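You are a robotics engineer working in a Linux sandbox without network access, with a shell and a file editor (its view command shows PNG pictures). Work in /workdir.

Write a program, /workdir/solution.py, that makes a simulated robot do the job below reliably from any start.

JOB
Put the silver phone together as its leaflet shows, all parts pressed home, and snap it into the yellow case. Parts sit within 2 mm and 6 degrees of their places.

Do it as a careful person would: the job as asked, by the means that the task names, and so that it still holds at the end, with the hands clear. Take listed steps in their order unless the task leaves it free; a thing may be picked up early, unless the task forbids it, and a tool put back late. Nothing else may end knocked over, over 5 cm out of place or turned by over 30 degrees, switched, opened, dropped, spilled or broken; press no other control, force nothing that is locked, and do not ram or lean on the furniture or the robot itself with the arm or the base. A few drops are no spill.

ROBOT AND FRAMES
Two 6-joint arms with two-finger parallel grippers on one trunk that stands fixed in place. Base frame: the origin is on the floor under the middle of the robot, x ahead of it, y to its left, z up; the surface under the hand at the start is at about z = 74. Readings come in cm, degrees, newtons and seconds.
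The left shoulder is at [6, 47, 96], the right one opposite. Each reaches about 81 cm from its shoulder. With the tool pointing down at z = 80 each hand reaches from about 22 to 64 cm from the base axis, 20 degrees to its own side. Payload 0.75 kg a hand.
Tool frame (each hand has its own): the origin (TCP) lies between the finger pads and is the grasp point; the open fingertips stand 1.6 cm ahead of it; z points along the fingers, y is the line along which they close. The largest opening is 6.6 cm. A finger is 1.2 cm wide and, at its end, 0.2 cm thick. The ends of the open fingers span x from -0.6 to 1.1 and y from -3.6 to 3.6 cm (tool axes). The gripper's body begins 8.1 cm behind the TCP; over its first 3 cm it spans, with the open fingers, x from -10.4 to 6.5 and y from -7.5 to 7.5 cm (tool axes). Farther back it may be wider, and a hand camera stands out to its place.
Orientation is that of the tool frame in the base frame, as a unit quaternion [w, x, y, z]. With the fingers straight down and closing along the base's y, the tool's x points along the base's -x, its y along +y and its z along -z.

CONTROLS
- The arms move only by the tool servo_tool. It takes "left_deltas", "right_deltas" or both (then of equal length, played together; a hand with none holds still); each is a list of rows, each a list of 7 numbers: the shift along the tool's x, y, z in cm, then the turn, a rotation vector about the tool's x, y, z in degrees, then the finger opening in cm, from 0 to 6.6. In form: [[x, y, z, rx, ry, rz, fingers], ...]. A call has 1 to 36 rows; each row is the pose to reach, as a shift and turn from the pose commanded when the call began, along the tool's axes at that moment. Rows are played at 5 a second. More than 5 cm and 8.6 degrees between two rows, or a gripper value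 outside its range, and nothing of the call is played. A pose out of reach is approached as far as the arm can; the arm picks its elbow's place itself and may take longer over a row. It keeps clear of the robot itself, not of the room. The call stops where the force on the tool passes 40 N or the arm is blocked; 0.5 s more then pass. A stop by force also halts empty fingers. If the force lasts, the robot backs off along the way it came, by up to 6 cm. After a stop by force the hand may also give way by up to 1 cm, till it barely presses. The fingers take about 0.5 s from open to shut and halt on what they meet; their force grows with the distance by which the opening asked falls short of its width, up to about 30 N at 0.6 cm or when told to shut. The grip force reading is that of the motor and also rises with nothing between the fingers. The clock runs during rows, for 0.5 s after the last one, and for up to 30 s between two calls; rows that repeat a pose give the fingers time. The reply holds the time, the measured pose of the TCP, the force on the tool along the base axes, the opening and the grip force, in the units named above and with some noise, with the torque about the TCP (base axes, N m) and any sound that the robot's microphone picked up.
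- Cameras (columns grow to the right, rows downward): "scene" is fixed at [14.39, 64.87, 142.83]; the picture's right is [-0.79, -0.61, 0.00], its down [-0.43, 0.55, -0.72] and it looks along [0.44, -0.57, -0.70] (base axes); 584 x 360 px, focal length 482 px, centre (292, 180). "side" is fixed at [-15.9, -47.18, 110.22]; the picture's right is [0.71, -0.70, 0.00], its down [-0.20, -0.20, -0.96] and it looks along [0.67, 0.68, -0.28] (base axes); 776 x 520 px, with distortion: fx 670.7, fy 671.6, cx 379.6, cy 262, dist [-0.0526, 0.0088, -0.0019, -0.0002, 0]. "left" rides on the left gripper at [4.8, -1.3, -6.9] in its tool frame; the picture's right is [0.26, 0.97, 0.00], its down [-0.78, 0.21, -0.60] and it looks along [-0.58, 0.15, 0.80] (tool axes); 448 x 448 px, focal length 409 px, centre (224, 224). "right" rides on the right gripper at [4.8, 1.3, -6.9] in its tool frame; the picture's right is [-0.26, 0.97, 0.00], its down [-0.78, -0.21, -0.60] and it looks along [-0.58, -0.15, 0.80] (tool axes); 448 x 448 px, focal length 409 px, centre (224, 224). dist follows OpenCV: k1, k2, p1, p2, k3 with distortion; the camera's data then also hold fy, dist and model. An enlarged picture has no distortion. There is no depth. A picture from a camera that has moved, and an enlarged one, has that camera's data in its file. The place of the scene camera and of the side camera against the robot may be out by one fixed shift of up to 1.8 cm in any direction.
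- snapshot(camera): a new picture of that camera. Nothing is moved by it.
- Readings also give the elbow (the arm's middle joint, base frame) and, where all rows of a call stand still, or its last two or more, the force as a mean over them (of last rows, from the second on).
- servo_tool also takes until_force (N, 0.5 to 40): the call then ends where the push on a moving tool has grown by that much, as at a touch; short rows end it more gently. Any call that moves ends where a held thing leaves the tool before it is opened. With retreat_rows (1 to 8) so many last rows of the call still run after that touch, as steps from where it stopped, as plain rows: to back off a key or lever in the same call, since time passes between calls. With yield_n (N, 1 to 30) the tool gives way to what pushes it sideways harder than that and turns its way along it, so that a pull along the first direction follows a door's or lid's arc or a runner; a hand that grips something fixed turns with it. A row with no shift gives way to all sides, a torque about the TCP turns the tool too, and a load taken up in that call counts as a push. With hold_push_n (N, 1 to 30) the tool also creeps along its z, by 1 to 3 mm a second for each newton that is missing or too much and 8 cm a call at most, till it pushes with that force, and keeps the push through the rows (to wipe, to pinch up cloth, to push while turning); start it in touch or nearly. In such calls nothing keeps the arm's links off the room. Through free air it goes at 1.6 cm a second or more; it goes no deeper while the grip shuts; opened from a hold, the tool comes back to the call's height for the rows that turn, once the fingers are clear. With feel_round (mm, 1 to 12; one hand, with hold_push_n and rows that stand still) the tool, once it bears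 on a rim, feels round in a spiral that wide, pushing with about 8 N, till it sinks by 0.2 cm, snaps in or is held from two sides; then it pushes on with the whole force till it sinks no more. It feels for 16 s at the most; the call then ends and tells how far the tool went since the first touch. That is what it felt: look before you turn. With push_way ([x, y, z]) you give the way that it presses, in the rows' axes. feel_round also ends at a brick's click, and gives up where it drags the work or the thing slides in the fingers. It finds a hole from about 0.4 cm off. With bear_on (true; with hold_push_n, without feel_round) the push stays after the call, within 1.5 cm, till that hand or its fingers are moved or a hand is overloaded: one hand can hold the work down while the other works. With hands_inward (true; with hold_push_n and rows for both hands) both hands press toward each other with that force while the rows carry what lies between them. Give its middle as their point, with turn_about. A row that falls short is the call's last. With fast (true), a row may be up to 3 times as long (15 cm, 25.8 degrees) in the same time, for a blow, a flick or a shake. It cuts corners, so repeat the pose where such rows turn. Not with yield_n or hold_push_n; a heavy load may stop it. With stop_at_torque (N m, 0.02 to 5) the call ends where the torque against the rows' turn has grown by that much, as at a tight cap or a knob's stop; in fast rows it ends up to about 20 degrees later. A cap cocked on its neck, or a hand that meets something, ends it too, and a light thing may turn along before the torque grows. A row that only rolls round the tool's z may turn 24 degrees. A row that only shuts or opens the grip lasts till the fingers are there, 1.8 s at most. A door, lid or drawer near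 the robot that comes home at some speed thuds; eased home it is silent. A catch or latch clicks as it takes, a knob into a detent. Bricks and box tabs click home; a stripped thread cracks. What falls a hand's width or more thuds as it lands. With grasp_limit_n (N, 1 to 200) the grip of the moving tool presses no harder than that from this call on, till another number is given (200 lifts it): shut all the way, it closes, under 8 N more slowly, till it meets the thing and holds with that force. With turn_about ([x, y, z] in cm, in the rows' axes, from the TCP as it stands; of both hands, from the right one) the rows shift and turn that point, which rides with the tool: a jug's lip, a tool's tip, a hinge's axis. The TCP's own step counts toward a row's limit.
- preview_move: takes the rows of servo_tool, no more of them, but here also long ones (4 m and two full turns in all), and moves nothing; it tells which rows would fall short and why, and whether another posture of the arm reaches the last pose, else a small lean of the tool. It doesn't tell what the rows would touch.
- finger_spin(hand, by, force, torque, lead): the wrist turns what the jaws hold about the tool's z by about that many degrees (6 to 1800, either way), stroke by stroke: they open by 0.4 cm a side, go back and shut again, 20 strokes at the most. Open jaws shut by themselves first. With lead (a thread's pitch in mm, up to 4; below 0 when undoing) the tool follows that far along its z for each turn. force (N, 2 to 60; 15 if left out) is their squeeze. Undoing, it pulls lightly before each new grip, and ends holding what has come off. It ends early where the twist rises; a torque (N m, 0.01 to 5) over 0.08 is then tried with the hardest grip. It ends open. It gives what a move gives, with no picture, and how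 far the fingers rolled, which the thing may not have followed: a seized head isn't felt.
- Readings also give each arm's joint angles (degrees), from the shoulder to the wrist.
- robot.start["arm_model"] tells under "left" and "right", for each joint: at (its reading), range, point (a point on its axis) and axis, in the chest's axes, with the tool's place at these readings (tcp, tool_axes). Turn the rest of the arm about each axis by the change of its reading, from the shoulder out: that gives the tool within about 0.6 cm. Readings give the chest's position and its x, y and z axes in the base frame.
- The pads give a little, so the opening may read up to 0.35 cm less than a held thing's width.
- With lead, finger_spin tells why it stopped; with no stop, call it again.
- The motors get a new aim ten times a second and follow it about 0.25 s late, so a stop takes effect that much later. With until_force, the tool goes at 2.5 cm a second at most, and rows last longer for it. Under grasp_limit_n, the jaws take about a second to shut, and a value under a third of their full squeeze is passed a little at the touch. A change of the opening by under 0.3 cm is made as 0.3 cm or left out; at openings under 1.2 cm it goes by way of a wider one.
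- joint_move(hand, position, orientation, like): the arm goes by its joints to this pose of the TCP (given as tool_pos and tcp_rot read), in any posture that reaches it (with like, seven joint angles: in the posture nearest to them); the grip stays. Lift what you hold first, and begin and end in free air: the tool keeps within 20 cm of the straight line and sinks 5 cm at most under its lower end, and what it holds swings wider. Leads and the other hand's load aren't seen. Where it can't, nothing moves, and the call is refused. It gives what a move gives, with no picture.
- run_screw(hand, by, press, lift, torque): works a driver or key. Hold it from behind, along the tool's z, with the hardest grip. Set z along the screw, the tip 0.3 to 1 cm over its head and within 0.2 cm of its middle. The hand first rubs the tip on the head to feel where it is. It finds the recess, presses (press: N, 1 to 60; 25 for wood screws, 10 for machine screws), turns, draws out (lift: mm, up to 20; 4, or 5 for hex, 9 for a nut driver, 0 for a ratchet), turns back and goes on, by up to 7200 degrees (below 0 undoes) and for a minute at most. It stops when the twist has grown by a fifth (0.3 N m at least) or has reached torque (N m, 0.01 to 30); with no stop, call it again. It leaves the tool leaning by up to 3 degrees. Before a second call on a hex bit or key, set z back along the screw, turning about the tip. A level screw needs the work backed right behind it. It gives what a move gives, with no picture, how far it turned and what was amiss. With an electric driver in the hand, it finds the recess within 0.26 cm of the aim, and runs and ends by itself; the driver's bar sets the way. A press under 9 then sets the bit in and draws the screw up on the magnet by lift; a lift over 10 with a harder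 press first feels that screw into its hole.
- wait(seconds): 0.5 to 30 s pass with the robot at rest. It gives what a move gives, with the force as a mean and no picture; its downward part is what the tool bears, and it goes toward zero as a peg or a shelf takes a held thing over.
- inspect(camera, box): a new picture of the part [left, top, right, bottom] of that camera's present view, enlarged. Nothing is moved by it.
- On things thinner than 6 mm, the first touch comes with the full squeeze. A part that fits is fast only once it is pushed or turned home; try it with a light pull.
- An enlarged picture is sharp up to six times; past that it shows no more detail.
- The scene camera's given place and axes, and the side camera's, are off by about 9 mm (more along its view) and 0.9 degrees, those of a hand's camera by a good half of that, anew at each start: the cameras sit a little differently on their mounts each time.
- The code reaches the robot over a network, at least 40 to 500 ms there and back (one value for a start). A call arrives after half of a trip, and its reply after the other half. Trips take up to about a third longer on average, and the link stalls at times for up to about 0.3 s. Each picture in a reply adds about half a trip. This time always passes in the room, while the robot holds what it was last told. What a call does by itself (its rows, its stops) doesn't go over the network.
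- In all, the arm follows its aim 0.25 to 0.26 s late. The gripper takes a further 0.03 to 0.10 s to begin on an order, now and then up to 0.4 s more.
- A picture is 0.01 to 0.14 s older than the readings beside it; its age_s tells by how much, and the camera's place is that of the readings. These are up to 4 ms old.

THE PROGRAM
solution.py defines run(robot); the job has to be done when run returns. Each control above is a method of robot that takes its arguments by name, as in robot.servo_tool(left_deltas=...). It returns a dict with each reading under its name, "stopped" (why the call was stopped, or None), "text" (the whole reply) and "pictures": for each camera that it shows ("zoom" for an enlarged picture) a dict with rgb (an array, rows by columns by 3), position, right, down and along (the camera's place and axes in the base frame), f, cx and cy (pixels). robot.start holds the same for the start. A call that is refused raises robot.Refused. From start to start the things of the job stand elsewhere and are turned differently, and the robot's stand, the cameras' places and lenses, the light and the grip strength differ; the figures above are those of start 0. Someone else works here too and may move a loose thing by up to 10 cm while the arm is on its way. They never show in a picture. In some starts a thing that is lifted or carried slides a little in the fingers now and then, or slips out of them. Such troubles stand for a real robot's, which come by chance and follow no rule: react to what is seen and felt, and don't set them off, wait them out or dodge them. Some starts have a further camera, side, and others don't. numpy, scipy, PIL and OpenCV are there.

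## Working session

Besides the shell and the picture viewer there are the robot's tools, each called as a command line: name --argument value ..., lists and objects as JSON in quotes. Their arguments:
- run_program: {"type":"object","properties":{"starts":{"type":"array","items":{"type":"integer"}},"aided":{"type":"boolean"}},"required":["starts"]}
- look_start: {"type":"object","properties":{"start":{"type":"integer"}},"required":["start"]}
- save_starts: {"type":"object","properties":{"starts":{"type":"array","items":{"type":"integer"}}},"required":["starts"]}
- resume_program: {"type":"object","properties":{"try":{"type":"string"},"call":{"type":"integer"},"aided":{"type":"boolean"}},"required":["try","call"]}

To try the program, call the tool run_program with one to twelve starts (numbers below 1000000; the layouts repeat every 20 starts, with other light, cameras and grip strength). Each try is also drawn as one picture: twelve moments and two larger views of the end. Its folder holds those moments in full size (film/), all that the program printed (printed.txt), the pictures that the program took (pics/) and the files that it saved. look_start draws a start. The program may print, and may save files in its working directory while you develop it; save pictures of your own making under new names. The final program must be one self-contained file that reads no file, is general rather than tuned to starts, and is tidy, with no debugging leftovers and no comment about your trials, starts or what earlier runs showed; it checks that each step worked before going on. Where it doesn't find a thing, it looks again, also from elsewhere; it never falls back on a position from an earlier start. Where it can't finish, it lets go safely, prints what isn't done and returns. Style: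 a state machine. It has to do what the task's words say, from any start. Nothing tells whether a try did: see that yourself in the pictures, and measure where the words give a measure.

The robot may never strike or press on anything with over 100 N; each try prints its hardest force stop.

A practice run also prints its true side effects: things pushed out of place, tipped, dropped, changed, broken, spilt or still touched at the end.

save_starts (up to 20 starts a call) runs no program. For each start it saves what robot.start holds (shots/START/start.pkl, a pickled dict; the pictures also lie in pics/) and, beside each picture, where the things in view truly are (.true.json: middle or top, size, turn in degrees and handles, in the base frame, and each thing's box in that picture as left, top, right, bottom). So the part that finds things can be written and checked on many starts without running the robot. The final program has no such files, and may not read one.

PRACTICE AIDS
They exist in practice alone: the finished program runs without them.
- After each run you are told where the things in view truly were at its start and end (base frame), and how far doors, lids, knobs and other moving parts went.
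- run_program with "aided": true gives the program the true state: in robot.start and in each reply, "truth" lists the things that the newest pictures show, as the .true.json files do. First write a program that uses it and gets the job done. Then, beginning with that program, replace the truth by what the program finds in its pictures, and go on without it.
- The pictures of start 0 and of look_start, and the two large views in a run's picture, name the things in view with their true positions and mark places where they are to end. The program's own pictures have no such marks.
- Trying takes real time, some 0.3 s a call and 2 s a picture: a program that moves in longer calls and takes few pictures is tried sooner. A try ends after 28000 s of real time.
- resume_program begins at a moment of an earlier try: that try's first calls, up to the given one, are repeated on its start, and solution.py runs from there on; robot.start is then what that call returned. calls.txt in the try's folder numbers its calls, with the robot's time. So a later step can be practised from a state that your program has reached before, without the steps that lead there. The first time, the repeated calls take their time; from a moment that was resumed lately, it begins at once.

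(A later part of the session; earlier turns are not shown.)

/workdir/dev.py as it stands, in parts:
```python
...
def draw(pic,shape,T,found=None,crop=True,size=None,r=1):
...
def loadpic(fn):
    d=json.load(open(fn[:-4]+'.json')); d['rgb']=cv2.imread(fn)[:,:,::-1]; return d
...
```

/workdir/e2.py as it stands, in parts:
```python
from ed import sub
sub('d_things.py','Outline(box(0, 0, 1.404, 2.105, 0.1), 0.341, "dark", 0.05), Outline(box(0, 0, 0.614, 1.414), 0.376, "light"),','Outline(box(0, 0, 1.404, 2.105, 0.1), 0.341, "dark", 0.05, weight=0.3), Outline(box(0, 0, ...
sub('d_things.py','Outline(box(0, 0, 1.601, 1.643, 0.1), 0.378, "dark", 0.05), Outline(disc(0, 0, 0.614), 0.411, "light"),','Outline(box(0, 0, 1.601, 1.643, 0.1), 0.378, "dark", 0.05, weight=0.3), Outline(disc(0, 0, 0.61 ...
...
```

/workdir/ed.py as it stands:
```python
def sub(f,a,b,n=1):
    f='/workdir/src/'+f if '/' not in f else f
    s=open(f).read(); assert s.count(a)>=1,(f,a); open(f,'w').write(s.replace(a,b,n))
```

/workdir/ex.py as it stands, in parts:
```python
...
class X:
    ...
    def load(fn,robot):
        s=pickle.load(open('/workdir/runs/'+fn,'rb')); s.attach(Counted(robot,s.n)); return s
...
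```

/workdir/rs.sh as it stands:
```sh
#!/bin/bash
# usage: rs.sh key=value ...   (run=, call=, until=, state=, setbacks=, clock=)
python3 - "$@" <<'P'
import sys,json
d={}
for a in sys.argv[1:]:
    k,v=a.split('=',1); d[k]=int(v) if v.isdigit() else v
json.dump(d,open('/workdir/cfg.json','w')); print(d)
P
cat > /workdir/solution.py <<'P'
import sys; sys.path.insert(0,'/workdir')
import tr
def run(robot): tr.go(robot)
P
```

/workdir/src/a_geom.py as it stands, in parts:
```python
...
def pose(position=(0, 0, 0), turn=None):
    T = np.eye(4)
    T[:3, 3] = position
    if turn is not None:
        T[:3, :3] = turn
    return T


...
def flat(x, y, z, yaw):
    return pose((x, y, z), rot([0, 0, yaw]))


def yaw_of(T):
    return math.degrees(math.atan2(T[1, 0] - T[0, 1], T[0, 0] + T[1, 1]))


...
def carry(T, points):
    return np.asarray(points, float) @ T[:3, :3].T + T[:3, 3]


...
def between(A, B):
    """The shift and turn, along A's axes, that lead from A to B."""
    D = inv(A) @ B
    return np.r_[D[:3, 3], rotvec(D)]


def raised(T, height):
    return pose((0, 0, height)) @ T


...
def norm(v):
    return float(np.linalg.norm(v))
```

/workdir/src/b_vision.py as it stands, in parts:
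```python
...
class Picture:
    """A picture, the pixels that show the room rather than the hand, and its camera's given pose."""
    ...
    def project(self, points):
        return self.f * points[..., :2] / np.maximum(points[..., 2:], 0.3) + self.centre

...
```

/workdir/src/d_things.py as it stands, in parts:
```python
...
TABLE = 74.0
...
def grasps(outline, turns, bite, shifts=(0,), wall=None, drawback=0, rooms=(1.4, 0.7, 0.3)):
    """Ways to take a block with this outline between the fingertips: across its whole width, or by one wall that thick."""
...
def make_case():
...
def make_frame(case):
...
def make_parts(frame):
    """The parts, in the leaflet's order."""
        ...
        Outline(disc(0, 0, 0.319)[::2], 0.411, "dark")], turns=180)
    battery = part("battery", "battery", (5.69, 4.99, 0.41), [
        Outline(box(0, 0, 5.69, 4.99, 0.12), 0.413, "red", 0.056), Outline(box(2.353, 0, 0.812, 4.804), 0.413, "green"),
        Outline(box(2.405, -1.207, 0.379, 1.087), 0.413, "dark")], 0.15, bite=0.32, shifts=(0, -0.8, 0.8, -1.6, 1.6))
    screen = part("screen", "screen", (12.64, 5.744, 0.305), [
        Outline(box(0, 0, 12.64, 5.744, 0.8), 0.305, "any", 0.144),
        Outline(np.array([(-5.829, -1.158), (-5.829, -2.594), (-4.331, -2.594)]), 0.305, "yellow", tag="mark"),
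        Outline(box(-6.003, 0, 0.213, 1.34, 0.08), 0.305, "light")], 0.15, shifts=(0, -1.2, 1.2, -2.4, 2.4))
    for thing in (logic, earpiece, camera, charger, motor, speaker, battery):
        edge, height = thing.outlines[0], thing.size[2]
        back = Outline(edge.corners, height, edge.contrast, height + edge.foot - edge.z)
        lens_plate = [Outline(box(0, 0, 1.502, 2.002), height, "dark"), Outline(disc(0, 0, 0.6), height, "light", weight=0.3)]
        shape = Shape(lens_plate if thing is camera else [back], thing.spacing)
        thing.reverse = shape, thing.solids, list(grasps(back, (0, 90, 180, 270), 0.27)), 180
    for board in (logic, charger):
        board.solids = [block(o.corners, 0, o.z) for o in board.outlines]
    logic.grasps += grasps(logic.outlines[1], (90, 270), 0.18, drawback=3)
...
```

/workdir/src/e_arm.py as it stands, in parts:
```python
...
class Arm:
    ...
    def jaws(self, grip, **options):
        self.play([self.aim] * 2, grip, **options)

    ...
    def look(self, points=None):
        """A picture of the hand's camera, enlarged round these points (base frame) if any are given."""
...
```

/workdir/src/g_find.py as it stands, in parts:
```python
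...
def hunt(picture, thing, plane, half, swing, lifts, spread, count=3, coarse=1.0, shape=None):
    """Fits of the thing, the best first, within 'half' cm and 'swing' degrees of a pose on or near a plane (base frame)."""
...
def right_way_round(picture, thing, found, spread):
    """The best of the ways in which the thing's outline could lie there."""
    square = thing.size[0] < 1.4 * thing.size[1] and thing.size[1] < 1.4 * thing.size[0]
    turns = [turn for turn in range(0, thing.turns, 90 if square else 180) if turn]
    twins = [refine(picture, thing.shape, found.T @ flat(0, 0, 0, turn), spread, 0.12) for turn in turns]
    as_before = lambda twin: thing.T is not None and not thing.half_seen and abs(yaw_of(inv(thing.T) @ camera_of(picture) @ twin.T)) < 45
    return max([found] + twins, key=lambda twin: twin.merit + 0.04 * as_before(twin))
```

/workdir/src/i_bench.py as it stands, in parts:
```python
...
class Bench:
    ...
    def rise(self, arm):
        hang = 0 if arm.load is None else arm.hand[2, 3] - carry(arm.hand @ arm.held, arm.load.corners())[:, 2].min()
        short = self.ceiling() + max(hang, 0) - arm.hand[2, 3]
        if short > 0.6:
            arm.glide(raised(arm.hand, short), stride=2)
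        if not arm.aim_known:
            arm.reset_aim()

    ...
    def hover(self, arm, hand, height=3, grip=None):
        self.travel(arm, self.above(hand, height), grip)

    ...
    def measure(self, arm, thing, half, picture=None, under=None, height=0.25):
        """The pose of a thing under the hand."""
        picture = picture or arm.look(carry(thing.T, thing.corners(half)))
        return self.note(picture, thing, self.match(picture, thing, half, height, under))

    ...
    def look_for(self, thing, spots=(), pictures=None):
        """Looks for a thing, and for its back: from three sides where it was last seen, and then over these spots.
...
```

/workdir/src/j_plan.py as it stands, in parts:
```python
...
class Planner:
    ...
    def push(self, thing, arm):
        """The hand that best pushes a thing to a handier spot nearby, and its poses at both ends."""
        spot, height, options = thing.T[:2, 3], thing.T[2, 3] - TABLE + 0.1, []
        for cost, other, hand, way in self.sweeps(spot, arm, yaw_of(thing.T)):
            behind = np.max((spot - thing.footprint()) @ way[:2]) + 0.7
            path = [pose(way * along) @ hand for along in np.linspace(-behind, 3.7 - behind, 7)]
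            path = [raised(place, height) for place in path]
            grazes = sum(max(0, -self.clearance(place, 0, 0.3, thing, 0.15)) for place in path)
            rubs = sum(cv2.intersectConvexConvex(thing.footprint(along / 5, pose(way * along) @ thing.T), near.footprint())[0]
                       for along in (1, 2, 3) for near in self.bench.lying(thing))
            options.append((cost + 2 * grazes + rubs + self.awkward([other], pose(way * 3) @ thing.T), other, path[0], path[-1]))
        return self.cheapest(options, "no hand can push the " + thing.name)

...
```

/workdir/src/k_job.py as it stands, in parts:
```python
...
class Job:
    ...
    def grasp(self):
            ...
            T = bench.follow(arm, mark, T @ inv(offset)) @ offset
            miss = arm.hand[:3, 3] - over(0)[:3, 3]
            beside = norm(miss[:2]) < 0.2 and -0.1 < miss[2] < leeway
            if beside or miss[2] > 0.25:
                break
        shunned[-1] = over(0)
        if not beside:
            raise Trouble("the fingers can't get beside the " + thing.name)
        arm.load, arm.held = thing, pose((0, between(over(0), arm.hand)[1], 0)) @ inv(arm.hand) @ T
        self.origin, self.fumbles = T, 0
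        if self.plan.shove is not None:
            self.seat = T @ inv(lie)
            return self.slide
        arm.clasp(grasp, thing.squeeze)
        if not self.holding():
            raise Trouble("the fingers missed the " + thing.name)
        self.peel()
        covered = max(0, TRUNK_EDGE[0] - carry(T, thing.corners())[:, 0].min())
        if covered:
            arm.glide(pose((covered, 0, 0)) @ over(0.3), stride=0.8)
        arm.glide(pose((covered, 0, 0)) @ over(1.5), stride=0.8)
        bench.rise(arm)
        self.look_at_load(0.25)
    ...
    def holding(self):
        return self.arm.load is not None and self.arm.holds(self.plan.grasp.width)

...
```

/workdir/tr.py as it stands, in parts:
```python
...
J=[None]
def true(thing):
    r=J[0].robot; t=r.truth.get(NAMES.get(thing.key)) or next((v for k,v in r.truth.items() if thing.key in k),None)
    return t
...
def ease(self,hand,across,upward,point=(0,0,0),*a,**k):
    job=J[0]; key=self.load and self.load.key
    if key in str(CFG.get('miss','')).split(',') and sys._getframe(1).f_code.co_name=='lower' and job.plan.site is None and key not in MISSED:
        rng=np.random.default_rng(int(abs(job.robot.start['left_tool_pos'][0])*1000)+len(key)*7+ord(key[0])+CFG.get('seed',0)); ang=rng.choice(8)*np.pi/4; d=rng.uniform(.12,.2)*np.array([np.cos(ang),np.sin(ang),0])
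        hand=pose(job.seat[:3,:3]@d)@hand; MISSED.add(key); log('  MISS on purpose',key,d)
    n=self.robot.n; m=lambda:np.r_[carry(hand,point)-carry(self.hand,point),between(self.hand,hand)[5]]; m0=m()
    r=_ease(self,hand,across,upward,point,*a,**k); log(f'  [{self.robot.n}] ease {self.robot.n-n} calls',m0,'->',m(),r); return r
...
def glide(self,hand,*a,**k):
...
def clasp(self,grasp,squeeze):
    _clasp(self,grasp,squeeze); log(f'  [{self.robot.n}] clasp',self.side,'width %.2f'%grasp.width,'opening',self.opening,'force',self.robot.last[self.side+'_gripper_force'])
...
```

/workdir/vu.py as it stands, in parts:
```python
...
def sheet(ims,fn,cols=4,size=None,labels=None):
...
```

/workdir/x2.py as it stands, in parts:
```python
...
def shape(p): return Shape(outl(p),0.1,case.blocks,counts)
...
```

resume_program --try "091_start1007" --call 139 --aided true

```text
start 1007: the program ran to its end; ended at 282 s after 60 calls; force stops 0; side effects: none; picture: runs/092_start1007/film.png
truly, at the start (base frame, cm): yellow phone case middle [51.9, -0.3, 74.4], turned -65.0 degrees; earpiece speaker middle [41.1, 28.0, 75.5], turned 8.0 degrees; square loudspeaker middle [39.9, -23.2, 75.5], turned -109.0 degrees; vibration motor middle [39.3, -28.7, 75.5], turned -17.0 degrees; silver phone frame middle [36.1, -2.5, 74.3], turned -86.0 degrees; green logic board middle [50.5, 18.7, 75.4], turned -82.0 degrees; steel shield lid middle [51.1, 24.4, 75.4], turned -68.0 degrees; camera module middle [50.0, 29.2, 75.5], turned -91.0 degrees; blue charging board middle [40.6, -17.8, 75.5], turned -89.0 degrees; slim red battery middle [51.8, 6.3, 75.1], turned -178.0 degrees; black touch screen middle [48.4, -24.3, 75.4], turned -100.0 degrees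; square parts board middle [46.0, 23.1, 74.6], turned -82.0 degrees; square parts board middle [44.9, -23.9, 74.6], turned -97.0 degrees; smartphone leaflet middle [69.8, 8.4, 87.3], turned -91.0 degrees
truly, at the end (base frame, cm): yellow phone case middle [51.9, -0.3, 74.4], turned -65.0 degrees; earpiece speaker middle [41.1, 28.0, 75.5], turned 8.0 degrees; square loudspeaker middle [39.9, -23.2, 75.5], turned -109.0 degrees; vibration motor middle [39.3, -28.7, 75.5], turned -17.0 degrees; silver phone frame middle [30.7, -0.1, 74.3], turned -86.0 degrees; green logic board middle [30.5, 2.8, 74.3], turned -86.0 degrees; steel shield lid middle [37.1, 9.1, 74.1], turned -66.0 degrees; camera module middle [50.0, 29.2, 75.5], turned -91.0 degrees; blue charging board middle [40.6, -17.8, 75.5], turned -89.0 degrees; slim red battery middle [51.8, 6.3, 75.1], turned -178.0 degrees; black touch screen middle [48.4, -24.3, 75.4], turned -100.0 degrees; square parts board middle [46.0, 23.1, 74.6], turned -82.0 degrees; smartphone leaflet middle [69.8, 8.4, 87.3], turned -91.0 degrees; square parts board middle [44.9, -23.9, 74.6], turned -97.0 degrees; blue silicone pad middle [42.0, -58.8, 75.4], turned -88.0 degrees; green plug middle [47.2, 47.1, 74.5], turned -90.0 degrees
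[155] grasp shield: Setback: stopped in row 4 (left hand): the held thing left the tool; the commanded pose is now the measured one
[170] grasp shield: Setback: the fingers missed the shield lid
[186] grasp shield: Setback: the shield lid has slipped out
[199] grasp shield: Setback: the fingers missed the shield lid
stopped by cfg
calls 199 pics 20 clock 282
```

```bash
cd /workdir && rm patch.py; cut -c1-200 runs/092_start1007/log.txt | head -60; ls runs/092_start1007
```

```text
[142] t=202 BACK_OFF shield
[143] t=204 CHOOSE shield
  plan shield left turn 90 at [-0.   -0.3  -0.01] lean -12 room 1.4 bite 0.18 cost 4.90 seat cpu 0.0
[143] t=204 SEARCH shield
  [146] pick_out shield face [(0.94, [36.8, 9.6, 73.7], 2)]
  [146] see shield s0.94 v1.00 (36.80,9.57,73.73) yaw -66.0 tilt 2.1 moved [ 0.17  0.19 -3.72  2.91  0.48 -0.55] true [37.0, 9.4] z[74.0, 74.1] yaw -66.0 tilt 0
[146] t=207 CHOOSE shield
  plan shield left turn 0 at [0.   0.   0.04] lean 0 room 1.4 bite 0.06 cost 12.93 seat cpu 0.1
[146] t=207 GRASP shield
  [148] see shield s0.85 v1.00 (36.66,9.64,74.01) yaw -66.4 tilt 0.0 moved [-0.1  -0.02  0.01 -0.08 -0.06 -0.07] true [37.0, 9.4] z[74.0, 74.1] yaw -66.0 tilt 0
  [150] see shield s0.97 v1.00 (36.64,9.65,74.02) yaw -66.4 tilt 0.2 moved [-0.03 -0.02  0.01  0.09  0.14  0.01] true [37.0, 9.4] z[74.0, 74.1] yaw -66.0 tilt 0
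  [150] ease 0 calls [ 0.1  -0.01 -0.11 -0.27] -> [ 0.1  -0.01 -0.11 -0.27] -0.11093429715204195
  [151] ease 0 calls [ 0.07 -0.    0.01  0.05] -> [ 0.07 -0.    0.01  0.05] 0.007871104969609632
  [152] follow shield s0.97 v1.00 [ 0.02  0.   -0.01 -0.05 -0.11 -0.02]
  [154] clasp left width 1.67 opening 1.64 force 9.1
  [155] stopped: stopped in row 4 (left hand): the held thing left the tool; the commanded pose is now the measured one
  TROUBLE stopped in row 4 (left hand): the held thing left the tool; the commanded pose is now the measured one
[155] t=219 BACK_OFF shield
[158] t=223 CHOOSE shield
  plan shield left turn 0 at [0.   0.   0.04] lean 0 room 1.4 bite 0.06 cost 12.93 seat cpu 0.0
[158] t=223 SEARCH shield
  [161] pick_out shield face [(0.93, [36.7, 9.6, 73.7], 2)]
  [161] see shield s0.93 v1.00 (36.72,9.59,73.74) yaw -65.8 tilt 2.0 moved [ 0.12  0.07 -1.71  0.92  1.44  0.77] true [36.9, 9.4] z[74.0, 74.1] yaw -66.0 tilt 0
[161] t=225 CHOOSE shield
  plan shield left turn 180 at [0.   0.   0.04] lean 0 room 1.4 bite 0.06 cost 12.92 seat cpu 0.1
[161] t=225 GRASP shield
  [164] see shield s0.94 v1.00 (36.59,9.64,74.02) yaw -66.3 tilt 0.1 moved [-0.07 -0.02  0.02  0.05 -0.05 -0.13] true [36.9, 9.4] z[74.0, 74.1] yaw -66.0 tilt 0
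  [166] see shield s0.94 v1.00 (36.58,9.65,74.01) yaw -66.2 tilt 0.1 moved [-0.02 -0.01  0.   -0.07  0.    0.09] true [36.9, 9.4] z[74.0, 74.1] yaw -66.0 tilt 0
  [166] ease 0 calls [ 0.06 -0.01 -0.12 -0.17] -> [ 0.06 -0.01 -0.12 -0.17] -0.11706020065967948
  [167] ease 0 calls [ 0.02 -0.    0.01  0.04] -> [ 0.02 -0.    0.01  0.04] 0.01274524561408441
  [168] follow shield s0.96 v1.00 [ 0.02  0.    0.01 -0.07  0.11  0.  ]
  [170] clasp left width 1.67 opening 0.22 force 0.1
  TROUBLE the fingers missed the shield lid
[170] t=239 BACK_OFF shield
[172] t=242 CHOOSE shield
  plan shield left turn 180 at [0.   0.   0.04] lean 0 room 1.4 bite 0.06 cost 12.92 seat cpu 0.0
[172] t=242 SEARCH shield
  [176] pick_out shield face [(0.93, [36.7, 9.6, 73.8], 2)]
  [176] see shield s0.93 v1.00 (36.74,9.57,73.77) yaw -65.4 tilt 1.9 moved [ 0.03  0.12 -0.37  1.15  1.45  0.71] true [37.0, 9.4] z[74.0, 74.1] yaw -66.0 tilt 0
[176] t=249 CHOOSE shield
  plan shield left turn 90 at [0.   0.   0.04] lean 0 room 1.4 bite 0.06 cost 12.96 seat cpu 0.1
[176] t=249 GRASP shield
  [178] see shield s0.98 v1.00 (36.66,9.71,73.87) yaw -65.7 tilt 0.4 moved [-0.14  0.04 -0.13  0.28  0.26  0.05] true [37.0, 9.4] z[74.0, 74.1] yaw -66.0 tilt 0
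  [180] see shield s0.99 v1.00 (36.60,9.64,74.03) yaw -65.9 tilt 0.7 moved [ 0.   -0.05  0.03  0.65 -0.1  -0.08] true [37.0, 9.4] z[74.0, 74.1] yaw -66.0 tilt 0
  [180] ease 0 calls [ 0.04 -0.11  0.08  0.22] -> [ 0.04 -0.11  0.08  0.22] 0.0783479164951899
  [181] ease 0 calls [ 0.03 -0.05 -0.01 -0.08] -> [ 0.03 -0.05 -0.01 -0.08] -0.012759054377923462
  [182] follow shield s0.98 v1.00 [ 0.   -0.    0.01 -0.07  0.03  0.07]
  [184] clasp left width 1.89 opening 1.48 force 9.7
  TROUBLE the shield lid has slipped out
[186] t=263 BACK_OFF shield
[187] t=264 CHOOSE shield
  plan shield left turn 90 at [0.   0.   0.04] lean 0 room 1.4 bite 0.06 cost 12.96 seat cpu 0.0
[187] t=264 SEARCH shield
  [190] pick_out shield face [(0.94, [36.9, 9.3, 73.8], 2)]
  [190] see shield s0.94 v1.00 (36.89,9.30,73.77) yaw -65.3 tilt 1.8 moved [ 0.43  0.08 -3.75  0.48  1.82  0.06] true [37.1, 9.1] z[74.0, 74.1] yaw -66.0 tilt 0
[190] t=268 CHOOSE shield
  plan shield left turn -90 at [0.   0.   0.04] lean 0 room 1.4 bite 0.06 cost 12.97 seat cpu 0.1
[190] t=268 GRASP shield
  [192] see shield s0.89 v1.00 (36.81,9.38,73.99) yaw -65.8 tilt 0.3 moved [-0.08  0.02 -0.01 -0.2   0.15 -0.14] true [37.1, 9.1] z[74.0, 74.1] yaw -66.0 tilt 0
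  [194] see shield s0.85 v1.00 (36.86,9.40,74.09) yaw -65.7 tilt 0.2 moved [-0.01  0.05  0.09 -0.25 -0.09 -0.06] true [37.1, 9.1] z[74.0, 74.1] yaw -66.0 tilt 0
calls.txt
ck_142.pkl
ck_143.pkl
ck_146.pkl
ck_155.pkl
ck_158.pkl
ck_161.pkl
ck_170.pkl
ck_172.pkl
ck_176.pkl
ck_186.pkl
ck_187.pkl
ck_190.pkl
ck_199.pkl
film
film.png
log.txt
pics
printed.txt
rec.pkl
s0143_search_shield.jpg
s0146_grasp_shield.jpg
s0158_search_shield.jpg
s0161_grasp_shield.jpg
s0172_search_shield.jpg
s0176_grasp_shield.jpg
s0187_search_shield.jpg
s0190_grasp_shield.jpg
solution.py
views.pkl
```

```bash
cd /workdir && cat solution.py && ls patch.py 2>/dev/null; cat > patch.py <<'E'
J[0]=job; b=job.bench; th=job.steps[0]; arm=b.arms[0]
def trial(depth,force,turn,lean=0,press=0):
    b.look_for(th)
    g=next(g for g in grasps(th.outlines[0],(turn,),depth,rooms=(0.7,)) if g.lean==lean)
    hand=lambda: th.T@g.hand
    b.hover(arm,hand(),3,4.5); T=b.measure(arm,th,2)
    arm.glide(raised(T@g.hand,.8),g.opening,1.2); T=b.measure(arm,th,.6,height=.12)
    T=flat(T[0,3],T[1,3],T[2,3],yaw_of(T))
    arm.ease(raised(T@g.hand,.8),.1,.3,turn=1.5)
    arm.glide(raised(T@g.hand,.15),stride=.5); arm.ease(raised(T@g.hand,max(0,depth-.1)+.03),.08,.05,turn=1.5,tries=6)
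    arm.glide(T@g.hand,stride=.5)
    z=arm.hand[2,3]-T[2,3]
    arm.jaws(g.width+.3); arm.jaws(0,grasp_limit_n=force); arm.jaws(0); o1=arm.opening; z2=arm.hand[2,3]-T[2,3]
    res='held'
    try:
        arm.glide(raised(T@g.hand,.5),stride=.2); arm.glide(raised(T@g.hand,2),stride=.8)
        H=arm.hand; arm.glide(pose((3,0,0))@H,stride=2); arm.glide(H,stride=2)
    except Trouble as e: res='stopped'
    o2=arm.opening
    arm.look(); t=true(th)
    print('depth',depth,'force',force,'turn',turn,'lean',lean,'tip z %.2f %.2f'%(z,z2),'opening',o1,o2,res,'true z',t['foot_top_z'],'tilt',t['tilt'])
    if res=='held': arm.glide(raised(T@g.hand,.4),stride=.8)
    arm.jaws(3); b.rise(arm); th.T=T; th.lost=True
for a in [(.2,10,0),(.3,10,0),(.2,4,0),(.3,4,90),(.12,3,0),(.25,6,90),(.45,5,0),(.2,2,0)]:
    try: trial(*a)
    except Trouble as e: print(a,'trouble',e); b.rise(arm)
E
./rs.sh run=092_start1007 call=146 until=shield
```

```text
import sys; sys.path.insert(0,'/workdir')
import tr
def run(robot): tr.go(robot)
{'run': '092_start1007', 'call': 146, 'until': 'shield'}
```

resume_program --try "092_start1007" --call 146 --aided true

```text
start 1007: the program ran to its end; ended at 394 s after 157 calls; force stops 0; side effects: none; picture: runs/093_start1007/film.png
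truly, at the start (base frame, cm): yellow phone case middle [51.9, -0.3, 74.4], turned -65.0 degrees; earpiece speaker middle [41.1, 28.0, 75.5], turned 8.0 degrees; square loudspeaker middle [39.9, -23.2, 75.5], turned -109.0 degrees; vibration motor middle [39.3, -28.7, 75.5], turned -17.0 degrees; silver phone frame middle [36.1, -2.5, 74.3], turned -86.0 degrees; green logic board middle [50.5, 18.7, 75.4], turned -82.0 degrees; steel shield lid middle [51.1, 24.4, 75.4], turned -68.0 degrees; camera module middle [50.0, 29.2, 75.5], turned -91.0 degrees; blue charging board middle [40.6, -17.8, 75.5], turned -89.0 degrees; slim red battery middle [51.8, 6.3, 75.1], turned -178.0 degrees; black touch screen middle [48.4, -24.3, 75.4], turned -100.0 degrees; square parts board middle [46.0, 23.1, 74.6], turned -82.0 degrees; square parts board middle [44.9, -23.9, 74.6], turned -97.0 degrees; smartphone leaflet middle [69.8, 8.4, 87.3], turned -91.0 degrees
truly, at the end (base frame, cm): yellow phone case middle [51.9, -0.3, 74.4], turned -65.0 degrees; earpiece speaker middle [41.1, 28.0, 75.5], turned 8.0 degrees; square loudspeaker middle [39.9, -23.2, 75.5], turned -109.0 degrees; vibration motor middle [39.3, -28.7, 75.5], turned -17.0 degrees; silver phone frame middle [30.7, -0.1, 74.3], turned -86.0 degrees; green logic board middle [30.5, 2.8, 74.3], turned -86.0 degrees; steel shield lid middle [36.9, 9.6, 74.1], turned -64.0 degrees; camera module middle [50.0, 29.2, 75.5], turned -91.0 degrees; blue charging board middle [40.6, -17.8, 75.5], turned -89.0 degrees; slim red battery middle [51.8, 6.3, 75.1], turned -178.0 degrees; black touch screen middle [48.4, -24.3, 75.4], turned -100.0 degrees; square parts board middle [46.0, 23.1, 74.6], turned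 -82.0 degrees; smartphone leaflet middle [69.8, 8.4, 87.3], turned -91.0 degrees; square parts board middle [44.9, -23.9, 74.6], turned -97.0 degrees; blue silicone pad middle [42.0, -58.8, 75.4], turned -88.0 degrees; green plug middle [47.2, 47.1, 74.5], turned -90.0 degrees
depth 0.2 force 10 turn 0 lean 0 tip z 0.02 0.02 opening 1.64 1.64 held true z [75.5, 75.7] tilt 1
depth 0.3 force 10 turn 0 lean 0 tip z 0.02 0.02 opening 1.64 1.64 held true z [75.5, 75.7] tilt 1
depth 0.2 force 4 turn 0 lean 0 tip z 0.00 0.01 opening 1.67 1.67 held true z [75.7, 75.8] tilt 0
depth 0.3 force 4 turn 90 lean 0 tip z -0.01 -0.01 opening 1.88 1.88 held true z [75.5, 75.7] tilt 0
depth 0.12 force 3 turn 0 lean 0 tip z 0.04 0.09 opening 1.67 0.0 stopped true z [74.0, 74.1] tilt 0
depth 0.25 force 6 turn 90 lean 0 tip z -0.00 0.02 opening 1.85 0.0 stopped true z [74.0, 74.1] tilt 0
depth 0.45 force 5 turn 0 lean 0 tip z 0.06 0.13 opening 1.47 0.0 stopped true z [74.0, 74.1] tilt 0
depth 0.2 force 2 turn 0 lean 0 tip z 0.02 0.07 opening 1.67 0.0 stopped true z [74.0, 74.1] tilt 0
stopped by cfg
calls 303 pics 40 clock 394
```

```bash
cd /workdir; cat > patch.py <<'E'
J[0]=job; b=job.bench; th=job.steps[0]; arm=b.arms[0]
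def trial(name,depth,force,turn,soft):
    g=next(g for g in grasps(th.outlines[0],(turn,),depth,rooms=(0.7,)) if g.lean==0)
    try:
        b.hover(arm,th.T@g.hand,3,4.5); T=b.measure(arm,th,2)
    except Lost:
        b.look_for(th); b.hover(arm,th.T@g.hand,3,4.5); T=b.measure(arm,th,2)
    arm.glide(raised(T@g.hand,1.),g.opening,1.2); T=b.measure(arm,th,.6,height=.12)
    T=flat(T[0,3],T[1,3],T[2,3],yaw_of(T))
    arm.glide(raised(T@g.hand,depth+.05),stride=.5); arm.ease(raised(T@g.hand,depth-.03),.08,.08,turn=1.5,tries=6)
    arm.glide(T@g.hand,stride=.5)
    z=arm.hand[2,3]-T[2,3]; d=between(T@g.hand,arm.hand)
    if soft: arm.jaws(g.width+.2); arm.jaws(g.width-.12)
    else: arm.jaws(g.width+.3)
    arm.jaws(0,grasp_limit_n=force); o1=arm.opening; z2=arm.hand[2,3]-T[2,3]
    res='held'
    try:
        arm.glide(raised(T@g.hand,depth+.4),stride=.3); arm.glide(raised(T@g.hand,2),stride=.8)
        H=arm.hand; arm.glide(pose((3,0,0))@H,stride=2); arm.glide(H,stride=2)
    except Trouble as e: res='stopped'
    o2=arm.opening
    if abs(o2-g.width)>.15: res='lost'
    print(name,turn,res,'Tz %.2f tip %.2f %.2f'%(T[2,3],z,z2),'dy %.2f rx %.1f ry %.1f'%(d[1],d[3],d[4]),'%.2f %.2f'%(o1-g.width,o2-g.width))
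    if res=='held': arm.glide(raised(T@g.hand,depth+.1),stride=.8)
    arm.jaws(3); b.rise(arm); th.T=T
for k in range(6):
  for a in [('A',.35,10,0),('B',.35,5,0),('C',.35,8,1),('D',.7,10,0),('E',.35,18,0)]:
    try: trial(a[0],a[1],a[2],(0,90)[k%2],a[3])
    except Trouble as e: print(a,'trouble',e); b.rise(arm)
E
./rs.sh run=092_start1007 call=146 until=shield
```

```text
{'run': '092_start1007', 'call': 146, 'until': 'shield'}
```

resume_program --try "092_start1007" --call 146 --aided true

```text
start 1007: the program ran to its end; ended at 792 s after 465 calls; force stops 1, the hardest at 63 N; side effects: none; picture: runs/094_start1007/film.png
truly, at the start (base frame, cm): yellow phone case middle [51.9, -0.3, 74.4], turned -65.0 degrees; earpiece speaker middle [41.1, 28.0, 75.5], turned 8.0 degrees; square loudspeaker middle [39.9, -23.2, 75.5], turned -109.0 degrees; vibration motor middle [39.3, -28.7, 75.5], turned -17.0 degrees; silver phone frame middle [36.1, -2.5, 74.3], turned -86.0 degrees; green logic board middle [50.5, 18.7, 75.4], turned -82.0 degrees; steel shield lid middle [51.1, 24.4, 75.4], turned -68.0 degrees; camera module middle [50.0, 29.2, 75.5], turned -91.0 degrees; blue charging board middle [40.6, -17.8, 75.5], turned -89.0 degrees; slim red battery middle [51.8, 6.3, 75.1], turned -178.0 degrees; black touch screen middle [48.4, -24.3, 75.4], turned -100.0 degrees; square parts board middle [46.0, 23.1, 74.6], turned -82.0 degrees; square parts board middle [44.9, -23.9, 74.6], turned -97.0 degrees; smartphone leaflet middle [69.8, 8.4, 87.3], turned -91.0 degrees
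truly, at the end (base frame, cm): yellow phone case middle [51.9, -0.3, 74.4], turned -65.0 degrees; square loudspeaker middle [39.9, -23.2, 75.5], turned -109.0 degrees; vibration motor middle [39.3, -28.7, 75.5], turned -17.0 degrees; silver phone frame middle [30.7, -0.1, 74.3], turned -86.0 degrees; green logic board middle [30.5, 2.8, 74.3], turned -86.0 degrees; steel shield lid middle [38.7, 8.5, 74.1], turned -84.0 degrees; camera module middle [50.0, 29.2, 75.5], turned -91.0 degrees; blue charging board middle [40.6, -17.8, 75.5], turned -89.0 degrees; slim red battery middle [51.8, 6.3, 75.1], turned -178.0 degrees; black touch screen middle [48.4, -24.3, 75.4], turned -100.0 degrees; square parts board middle [46.0, 23.1, 74.6], turned -82.0 degrees; smartphone leaflet middle [69.8, 8.4, 87.3], turned -91.0 degrees; square parts board middle [44.9, -23.9, 74.6], turned -97.0 degrees; blue silicone pad middle [42.0, -58.8, 75.4], turned -88.0 degrees; green plug middle [47.2, 47.1, 74.5], turned -90.0 degrees; green lead middle [35.9, 50.5, 74.2]
A 0 held Tz 74.00 tip -0.00 -0.00 dy 0.01 rx -0.0 ry -0.2 -0.03 -0.03
B 0 held Tz 73.99 tip 0.03 0.02 dy 0.02 rx -0.1 ry -0.1 -0.02 -0.02
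C 0 held Tz 74.00 tip 0.00 0.01 dy 0.00 rx 0.1 ry -0.1 -0.03 -0.03
D 0 lost Tz 73.99 tip 0.02 0.03 dy 0.00 rx 0.1 ry -0.1 -0.03 -1.67
E 0 held Tz 74.01 tip 0.02 0.02 dy 0.06 rx -0.1 ry -0.1 -0.06 -0.06
A 90 lost Tz 74.02 tip 0.01 0.02 dy -0.09 rx 0.3 ry -0.0 -0.06 -1.89
B 90 held Tz 74.03 tip 0.00 0.00 dy -0.04 rx 0.2 ry -0.0 -0.03 -0.03
C 90 held Tz 74.07 tip -0.05 -0.05 dy -0.02 rx 0.3 ry -0.0 -0.06 -0.06
D 90 held Tz 74.09 tip -0.09 -0.06 dy -0.10 rx 0.3 ry -0.0 -0.06 -0.06
E 90 held Tz 74.07 tip -0.04 -0.05 dy -0.07 rx 0.3 ry 0.1 -0.08 -0.08
A 0 lost Tz 74.00 tip 0.04 0.04 dy -0.01 rx 0.0 ry -0.0 -0.03 -1.67
B 0 held Tz 74.02 tip 0.02 0.02 dy 0.07 rx -0.0 ry -0.1 -0.02 -0.02
C 0 held Tz 73.99 tip 0.03 0.05 dy 0.00 rx -0.0 ry -0.1 -0.02 -0.02
D 0 held Tz 74.01 tip 0.02 0.02 dy 0.09 rx -0.2 ry -0.3 -0.03 -0.03
E 0 lost Tz 74.02 tip -0.01 -0.02 dy 0.04 rx 0.0 ry -0.4 -0.06 -1.61
A 90 lost Tz 74.02 tip -0.00 -0.00 dy -0.12 rx 0.2 ry -0.1 -0.06 -1.89
B 90 held Tz 74.03 tip 0.03 0.02 dy -0.06 rx 0.1 ry -0.1 -0.01 -0.01
C 90 held Tz 74.03 tip 0.01 0.00 dy -0.13 rx 0.4 ry 0.0 -0.03 -0.03
D 90 lost Tz 74.03 tip -0.03 -0.01 dy -0.12 rx 0.2 ry 0.1 -0.06 -0.92
E 90 lost Tz 74.04 tip -0.00 0.02 dy -0.04 rx 0.1 ry -0.0 -0.08 -1.89
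A 0 lost Tz 74.03 tip 0.01 0.01 dy 0.01 rx -0.1 ry -0.2 -0.02 -1.67
B 0 held Tz 74.03 tip -0.00 -0.01 dy 0.01 rx -0.1 ry -0.4 0.00 0.00
C 0 held Tz 74.02 tip 0.02 0.02 dy 0.06 rx -0.0 ry -0.3 -0.03 -0.03
D 0 lost Tz 74.02 tip -0.01 -0.01 dy 0.10 rx -0.2 ry -0.2 -0.03 -1.67
E 0 lost Tz 74.02 tip 0.02 0.04 dy -0.01 rx 0.0 ry -0.0 -0.06 -1.67
A 90 held Tz 74.03 tip 0.01 0.01 dy -0.13 rx 0.1 ry -0.1 -0.06 -0.06
B 90 held Tz 74.03 tip -0.01 -0.01 dy -0.12 rx 0.1 ry -0.1 -0.04 -0.04
C 90 lost Tz 74.05 tip -0.00 -0.00 dy -0.10 rx 0.2 ry -0.2 -0.06 -1.89
D 90 lost Tz 74.04 tip -0.01 0.01 dy -0.10 rx 0.2 ry 0.1 -0.06 -0.85
E 90 held Tz 74.04 tip -0.03 -0.02 dy 0.01 rx 0.1 ry -0.0 -0.08 -0.08
stopped by cfg
calls 611 pics 63 clock 792
```

```bash
cd /workdir && grep -n "stopped\|heard" runs/094_start1007/log.txt | cut -c1-220; cat > t63.py <<'E'
from dev import *
import tr
rec=pickle.load(open('/workdir/runs/094_start1007/rec.pkl','rb'))
for i,r in enumerate(rec):
    if norm(r['force'])>16: print([(x['n'],x['who'],x['force'].round().tolist(),round(x['tool'][2,3],2)) for x in rec[i-1:i+2]])
E
python3 t63.py | cut -c1-260 | head -20
```

```text
13:  [202] stopped: stopped in row 4 (left hand): the held thing left the tool; the commanded pose is now the measured one
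20:  [231] stopped: stopped in row 4 (left hand): the held thing left the tool; the commanded pose is now the measured one
36:  [313] stopped: stopped in row 4 (left hand): the held thing left the tool; the commanded pose is now the measured one
49:  [384] stopped: stopped in row 4 (left hand): the held thing left the tool; the commanded pose is now the measured one
53:  [396] stopped: stopped in row 4 (left hand): the held thing left the tool; the commanded pose is now the measured one
63:  [441] stopped: stopped in row 4 (left hand): the held thing left the tool; the commanded pose is now the measured one
67:  [456] stopped: stopped in row 3 (left hand): the held thing left the tool; the commanded pose is now the measured one
71:  [470] stopped: stopped in row 4 (left hand): the held thing left the tool; the commanded pose is now the measured one
81:  [514] stopped: stopped in row 4 (left hand): the held thing left the tool; the commanded pose is now the measured one
85:  [526] stopped: stopped in row 3 (left hand): the held thing left the tool; the commanded pose is now the measured one
95:  [574] stopped: stopped in row 4 (left hand): the held thing left the tool; the commanded pose is now the measured one
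99:  [587] stopped: stopped in row 3 (left hand): the force on the tool passed its limit at 63 N (the readings are from after the stop); the commanded pose is now the measured one
```

```bash
cd /workdir && rm -f patch.py; ls runs/090_start1007/pics | wc -l; grep -n "stopped\|joint_move" runs/090_start1007/calls.txt | head; cat > t64.py <<'E'
from dev import *
import sys
fs=sorted(glob.glob('/workdir/runs/090_start1007/pics/*.png'))
ims=[];labs=[]
for f in fs:
    d=loadpic(f)
    if 'position' not in d: continue
    try: p=Picture(d)
    except Exception as e: continue
    px=p.project(carry(inv(p.given),[[35.1,6.2,74.1]]))[0]
    n=int(f.split('/')[-1].split('_')[0])
    if n>58 and (0<px).all() and (px<448).all() and ('left' in f or 'right' in f or 'zoom' in f):
        k=p.f/np.linalg.norm(p.given[:3,3]-(35.1,6.2,74.1))
        r=int(5*k); im=cv2.getRectSubPix(p.rgb.astype(np.uint8),(2*r,2*r),tuple(px.tolist()))
        ims.append(cv2.resize(im,(300,300))); labs.append(f.split('/')[-1])
print(len(ims),labs[:40])
sheet(ims[:12],'/workdir/v/a.jpg',4,300,labs[:12])
E
python3 t64.py
```

```text
1004
1:1 1.5 s joint_move
3:3 5.6 s joint_move
141:141 201.4 s joint_move
85 ['065_left.png', '077_right.png', '078_zoom.png', '123_left.png', '125_zoom.png', '128_zoom.png', '135_zoom.png', '169_left.png', '175_left.png', '177_zoom.png', '182_left.png', '195_left.png', '201_left.png', '203_zoom.png', '208_left.png', '224_left.png', '230_left.png', '232_zoom.png', '237_left.png', '250_left.png', '256_left.png', '258_zoom.png', '262_left.png', '269_left.png', '270_zoom.png', '276_right.png', '282_left.png', '285_zoom.png', '289_left.png', '290_zoom.png', '291_zoom.png', '292_zoom.png', '293_zoom.png', '362_left.png', '363_zoom.png', '372_right.png', '374_zoom.png', '379_left.png',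 '386_left.png', '387_zoom.png']
```

View /workdir/v/a.jpg

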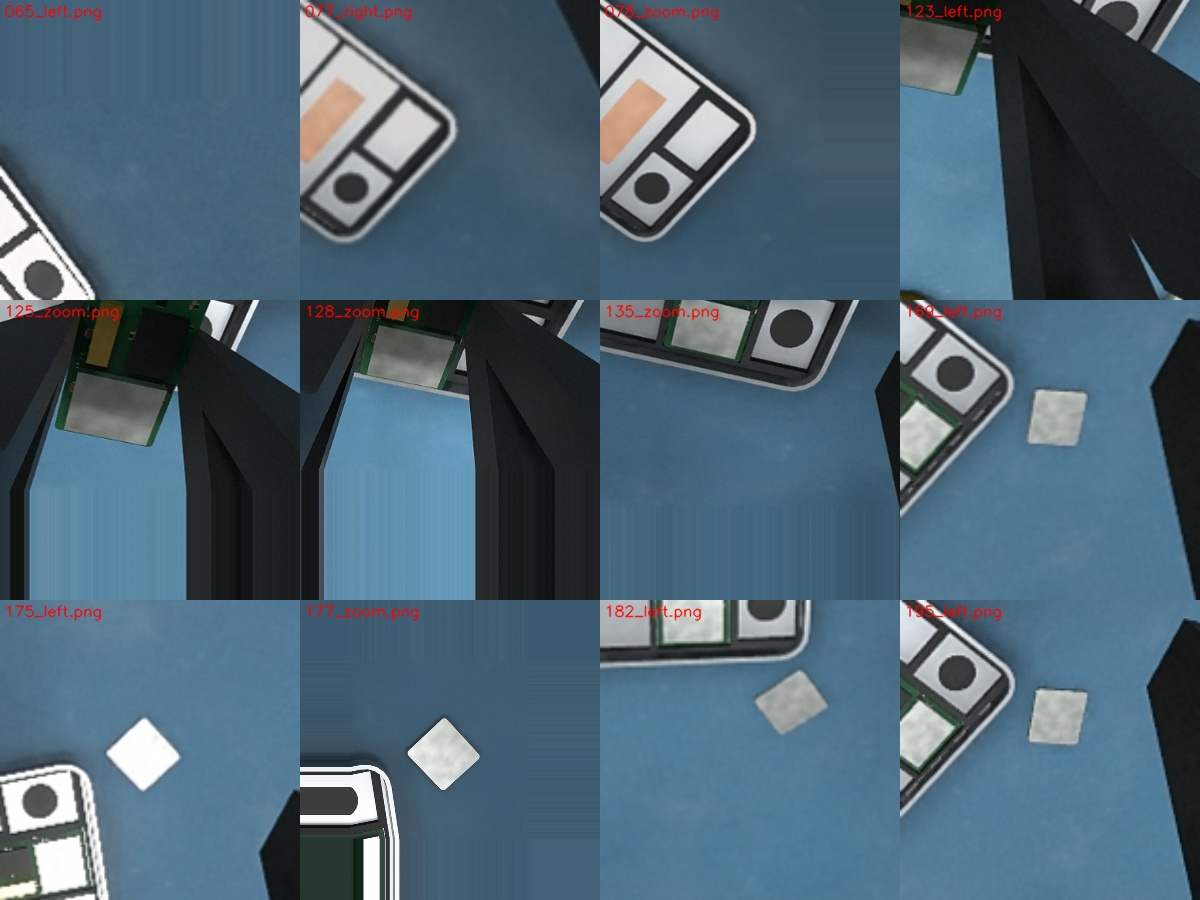

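```bash
cd /workdir && python3 - <<'E'
from ed import sub
sub('d_things.py','for thing in (logic, earpiece, camera, charger, motor, speaker, battery):','for thing in (logic, shield, earpiece, camera, charger, motor, speaker, battery):')
sub('k_job.py','''        arm.load, arm.held = thing, pose((0, between(over(0), arm.hand)[1], 0)) @ inv(arm.hand) @ T
''','''        shallow = grasp.bite < 0.1 and self.plan.shove is None      # then it takes a light pinch, with the fingertips on the ground
        if shallow:
            arm.glide(over(-0.28), stride=0.5)
        arm.load, arm.held = thing, pose((0, between(over(0), arm.hand)[1], 0)) @ inv(arm.hand) @ T
''')
sub('k_job.py','''        arm.clasp(grasp, thing.squeeze)
        if not self.holding():''','''        arm.clasp(grasp, thing.squeeze / 2 if shallow else thing.squeeze)
        if not self.holding():''')
sub('j_plan.py','thing.T[2, 3] - TABLE + 0.1, []','thing.T[2, 3] - TABLE + min(0.1, thing.size[2] - 0.25), []')
E
cat > t65.py <<'E'
from dev import *
class A:
    mount=np.eye(4)
    def hand_at(s,q): return q
b=make_case(); fr=make_frame(b); screen=make_parts(fr)[-1]
fs=sorted(glob.glob('/workdir/runs/090_start1005/pics/*.png'),key=lambda f:int(f.split('/')[-1].split('_')[0]))
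ims=[];labs=[]
for f in fs[-110:]:
    if 'zoom' not in f: continue
    p=Picture(loadpic(f)); p.arm=A(); p.q=p.given
    px=p.project(carry(inv(p.given),[[33.2,-2.4,74.6]]))[0]
    if not ((60<px).all() and (px<390).all()): continue
    fits=hunt(p,screen,flat(33.2,-2.4,74.5,-92),2.5,180,(-.8,0,.8),ADRIFT,2)
    if not fits: continue
    g=right_way_round(p,screen,fits[0],ADRIFT); m=g.found[screen.shape.tags=='mark']
    print(f.split('/')[-1],'%.2f seen %.2f mark %.2f'%(g.merit,g.seen,np.nansum(m)/len(m)),end=' | ')
    if np.nansum(m)/len(m)>.35: ims.append(draw(p,screen.shape,g.T,g.found,False,400)); labs.append(f[-12:])
if ims: sheet(ims[:3],'/workdir/v/a.jpg',3,400,labs[:3])
E
python3 t65.py; echo; grep -h "see screen" runs/082_*/log.txt runs/073_*/log.txt | awk '{print $4}' | sort | uniq -c | tr '\n' ' '
```

```text
804_zoom.png 0.81 seen 1.00 mark 0.00 | 805_zoom.png 0.83 seen 0.81 mark 0.00 | 808_zoom.png 0.78 seen 1.00 mark 0.00 | 809_zoom.png 0.82 seen 1.00 mark 0.00 | 810_zoom.png 0.83 seen 0.74 mark 0.00 | 811_zoom.png 0.88 seen 0.65 mark 0.00 | 814_zoom.png 0.83 seen 1.00 mark 0.03 | 815_zoom.png 0.82 seen 0.92 mark 0.03 | 816_zoom.png 0.89 seen 0.76 mark 0.03 | 817_zoom.png 0.98 seen 0.60 mark 0.00 | 820_zoom.png 0.78 seen 1.00 mark 0.00 | 821_zoom.png 0.79 seen 1.00 mark 0.00 | 822_zoom.png 0.79 seen 1.00 mark 0.00 | 823_zoom.png 0.82 seen 0.82 mark 0.00 | 833_zoom.png 0.80 seen 0.96 mark 0.01 | 834_zoom.png 0.73 seen 0.96 mark 0.00 | 835_zoom.png 0.81 seen 0.96 mark 0.03 | 836_zoom.png 0.73 seen 0.96 mark 0.00 | 841_zoom.png 0.63 seen 0.73 mark 0.00 | 842_zoom.png 0.63 seen 0.72 mark 0.00 | 924_zoom.png 0.78 seen 1.00 mark 0.00 | 925_zoom.png 0.78 seen 0.76 mark 0.00 | 926_zoom.png 0.91 seen 0.74 mark 0.00 | 927_zoom.png 0.85 seen 0.61 mark 0.00 | 930_zoom.png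 0.77 seen 1.00 mark 0.03 | 931_zoom.png 0.80 seen 1.00 mark 0.00 | 932_zoom.png 0.46 seen 0.88 mark 0.00 | 933_zoom.png 0.55 seen 0.51 mark 0.00 | 935_zoom.png 0.67 seen 0.79 mark 0.00 | 938_zoom.png 0.79 seen 1.00 mark 0.00 | 941_zoom.png 0.82 seen 1.00 mark 0.01 | 942_zoom.png 0.80 seen 1.00 mark 0.00 | 943_zoom.png 0.79 seen 1.00 mark 0.00 | 944_zoom.png 0.83 seen 0.82 mark 0.00 | 947_zoom.png 0.76 seen 1.00 mark 0.04 | 948_zoom.png 0.76 seen 0.96 mark 0.27 | 949_zoom.png 0.77 seen 0.93 mark 0.00 | 950_zoom.png 0.86 seen 0.64 mark 0.00 | 952_zoom.png 0.81 seen 0.80 mark 0.01 | 
      1 s0.77       6 s0.78       2 s0.79       1 s0.80       1 s0.82       1 s0.83       1 s0.84       1 s0.85       1 s0.87       4 s0.88       2 s0.89       5 s0.90       5 s0.91       8 s0.92       6 s0.93       9 s0.94      10 s0.95      11 s0.96       6 s0.97       5 s0.98      12 s0.99      25 s1.00 
```

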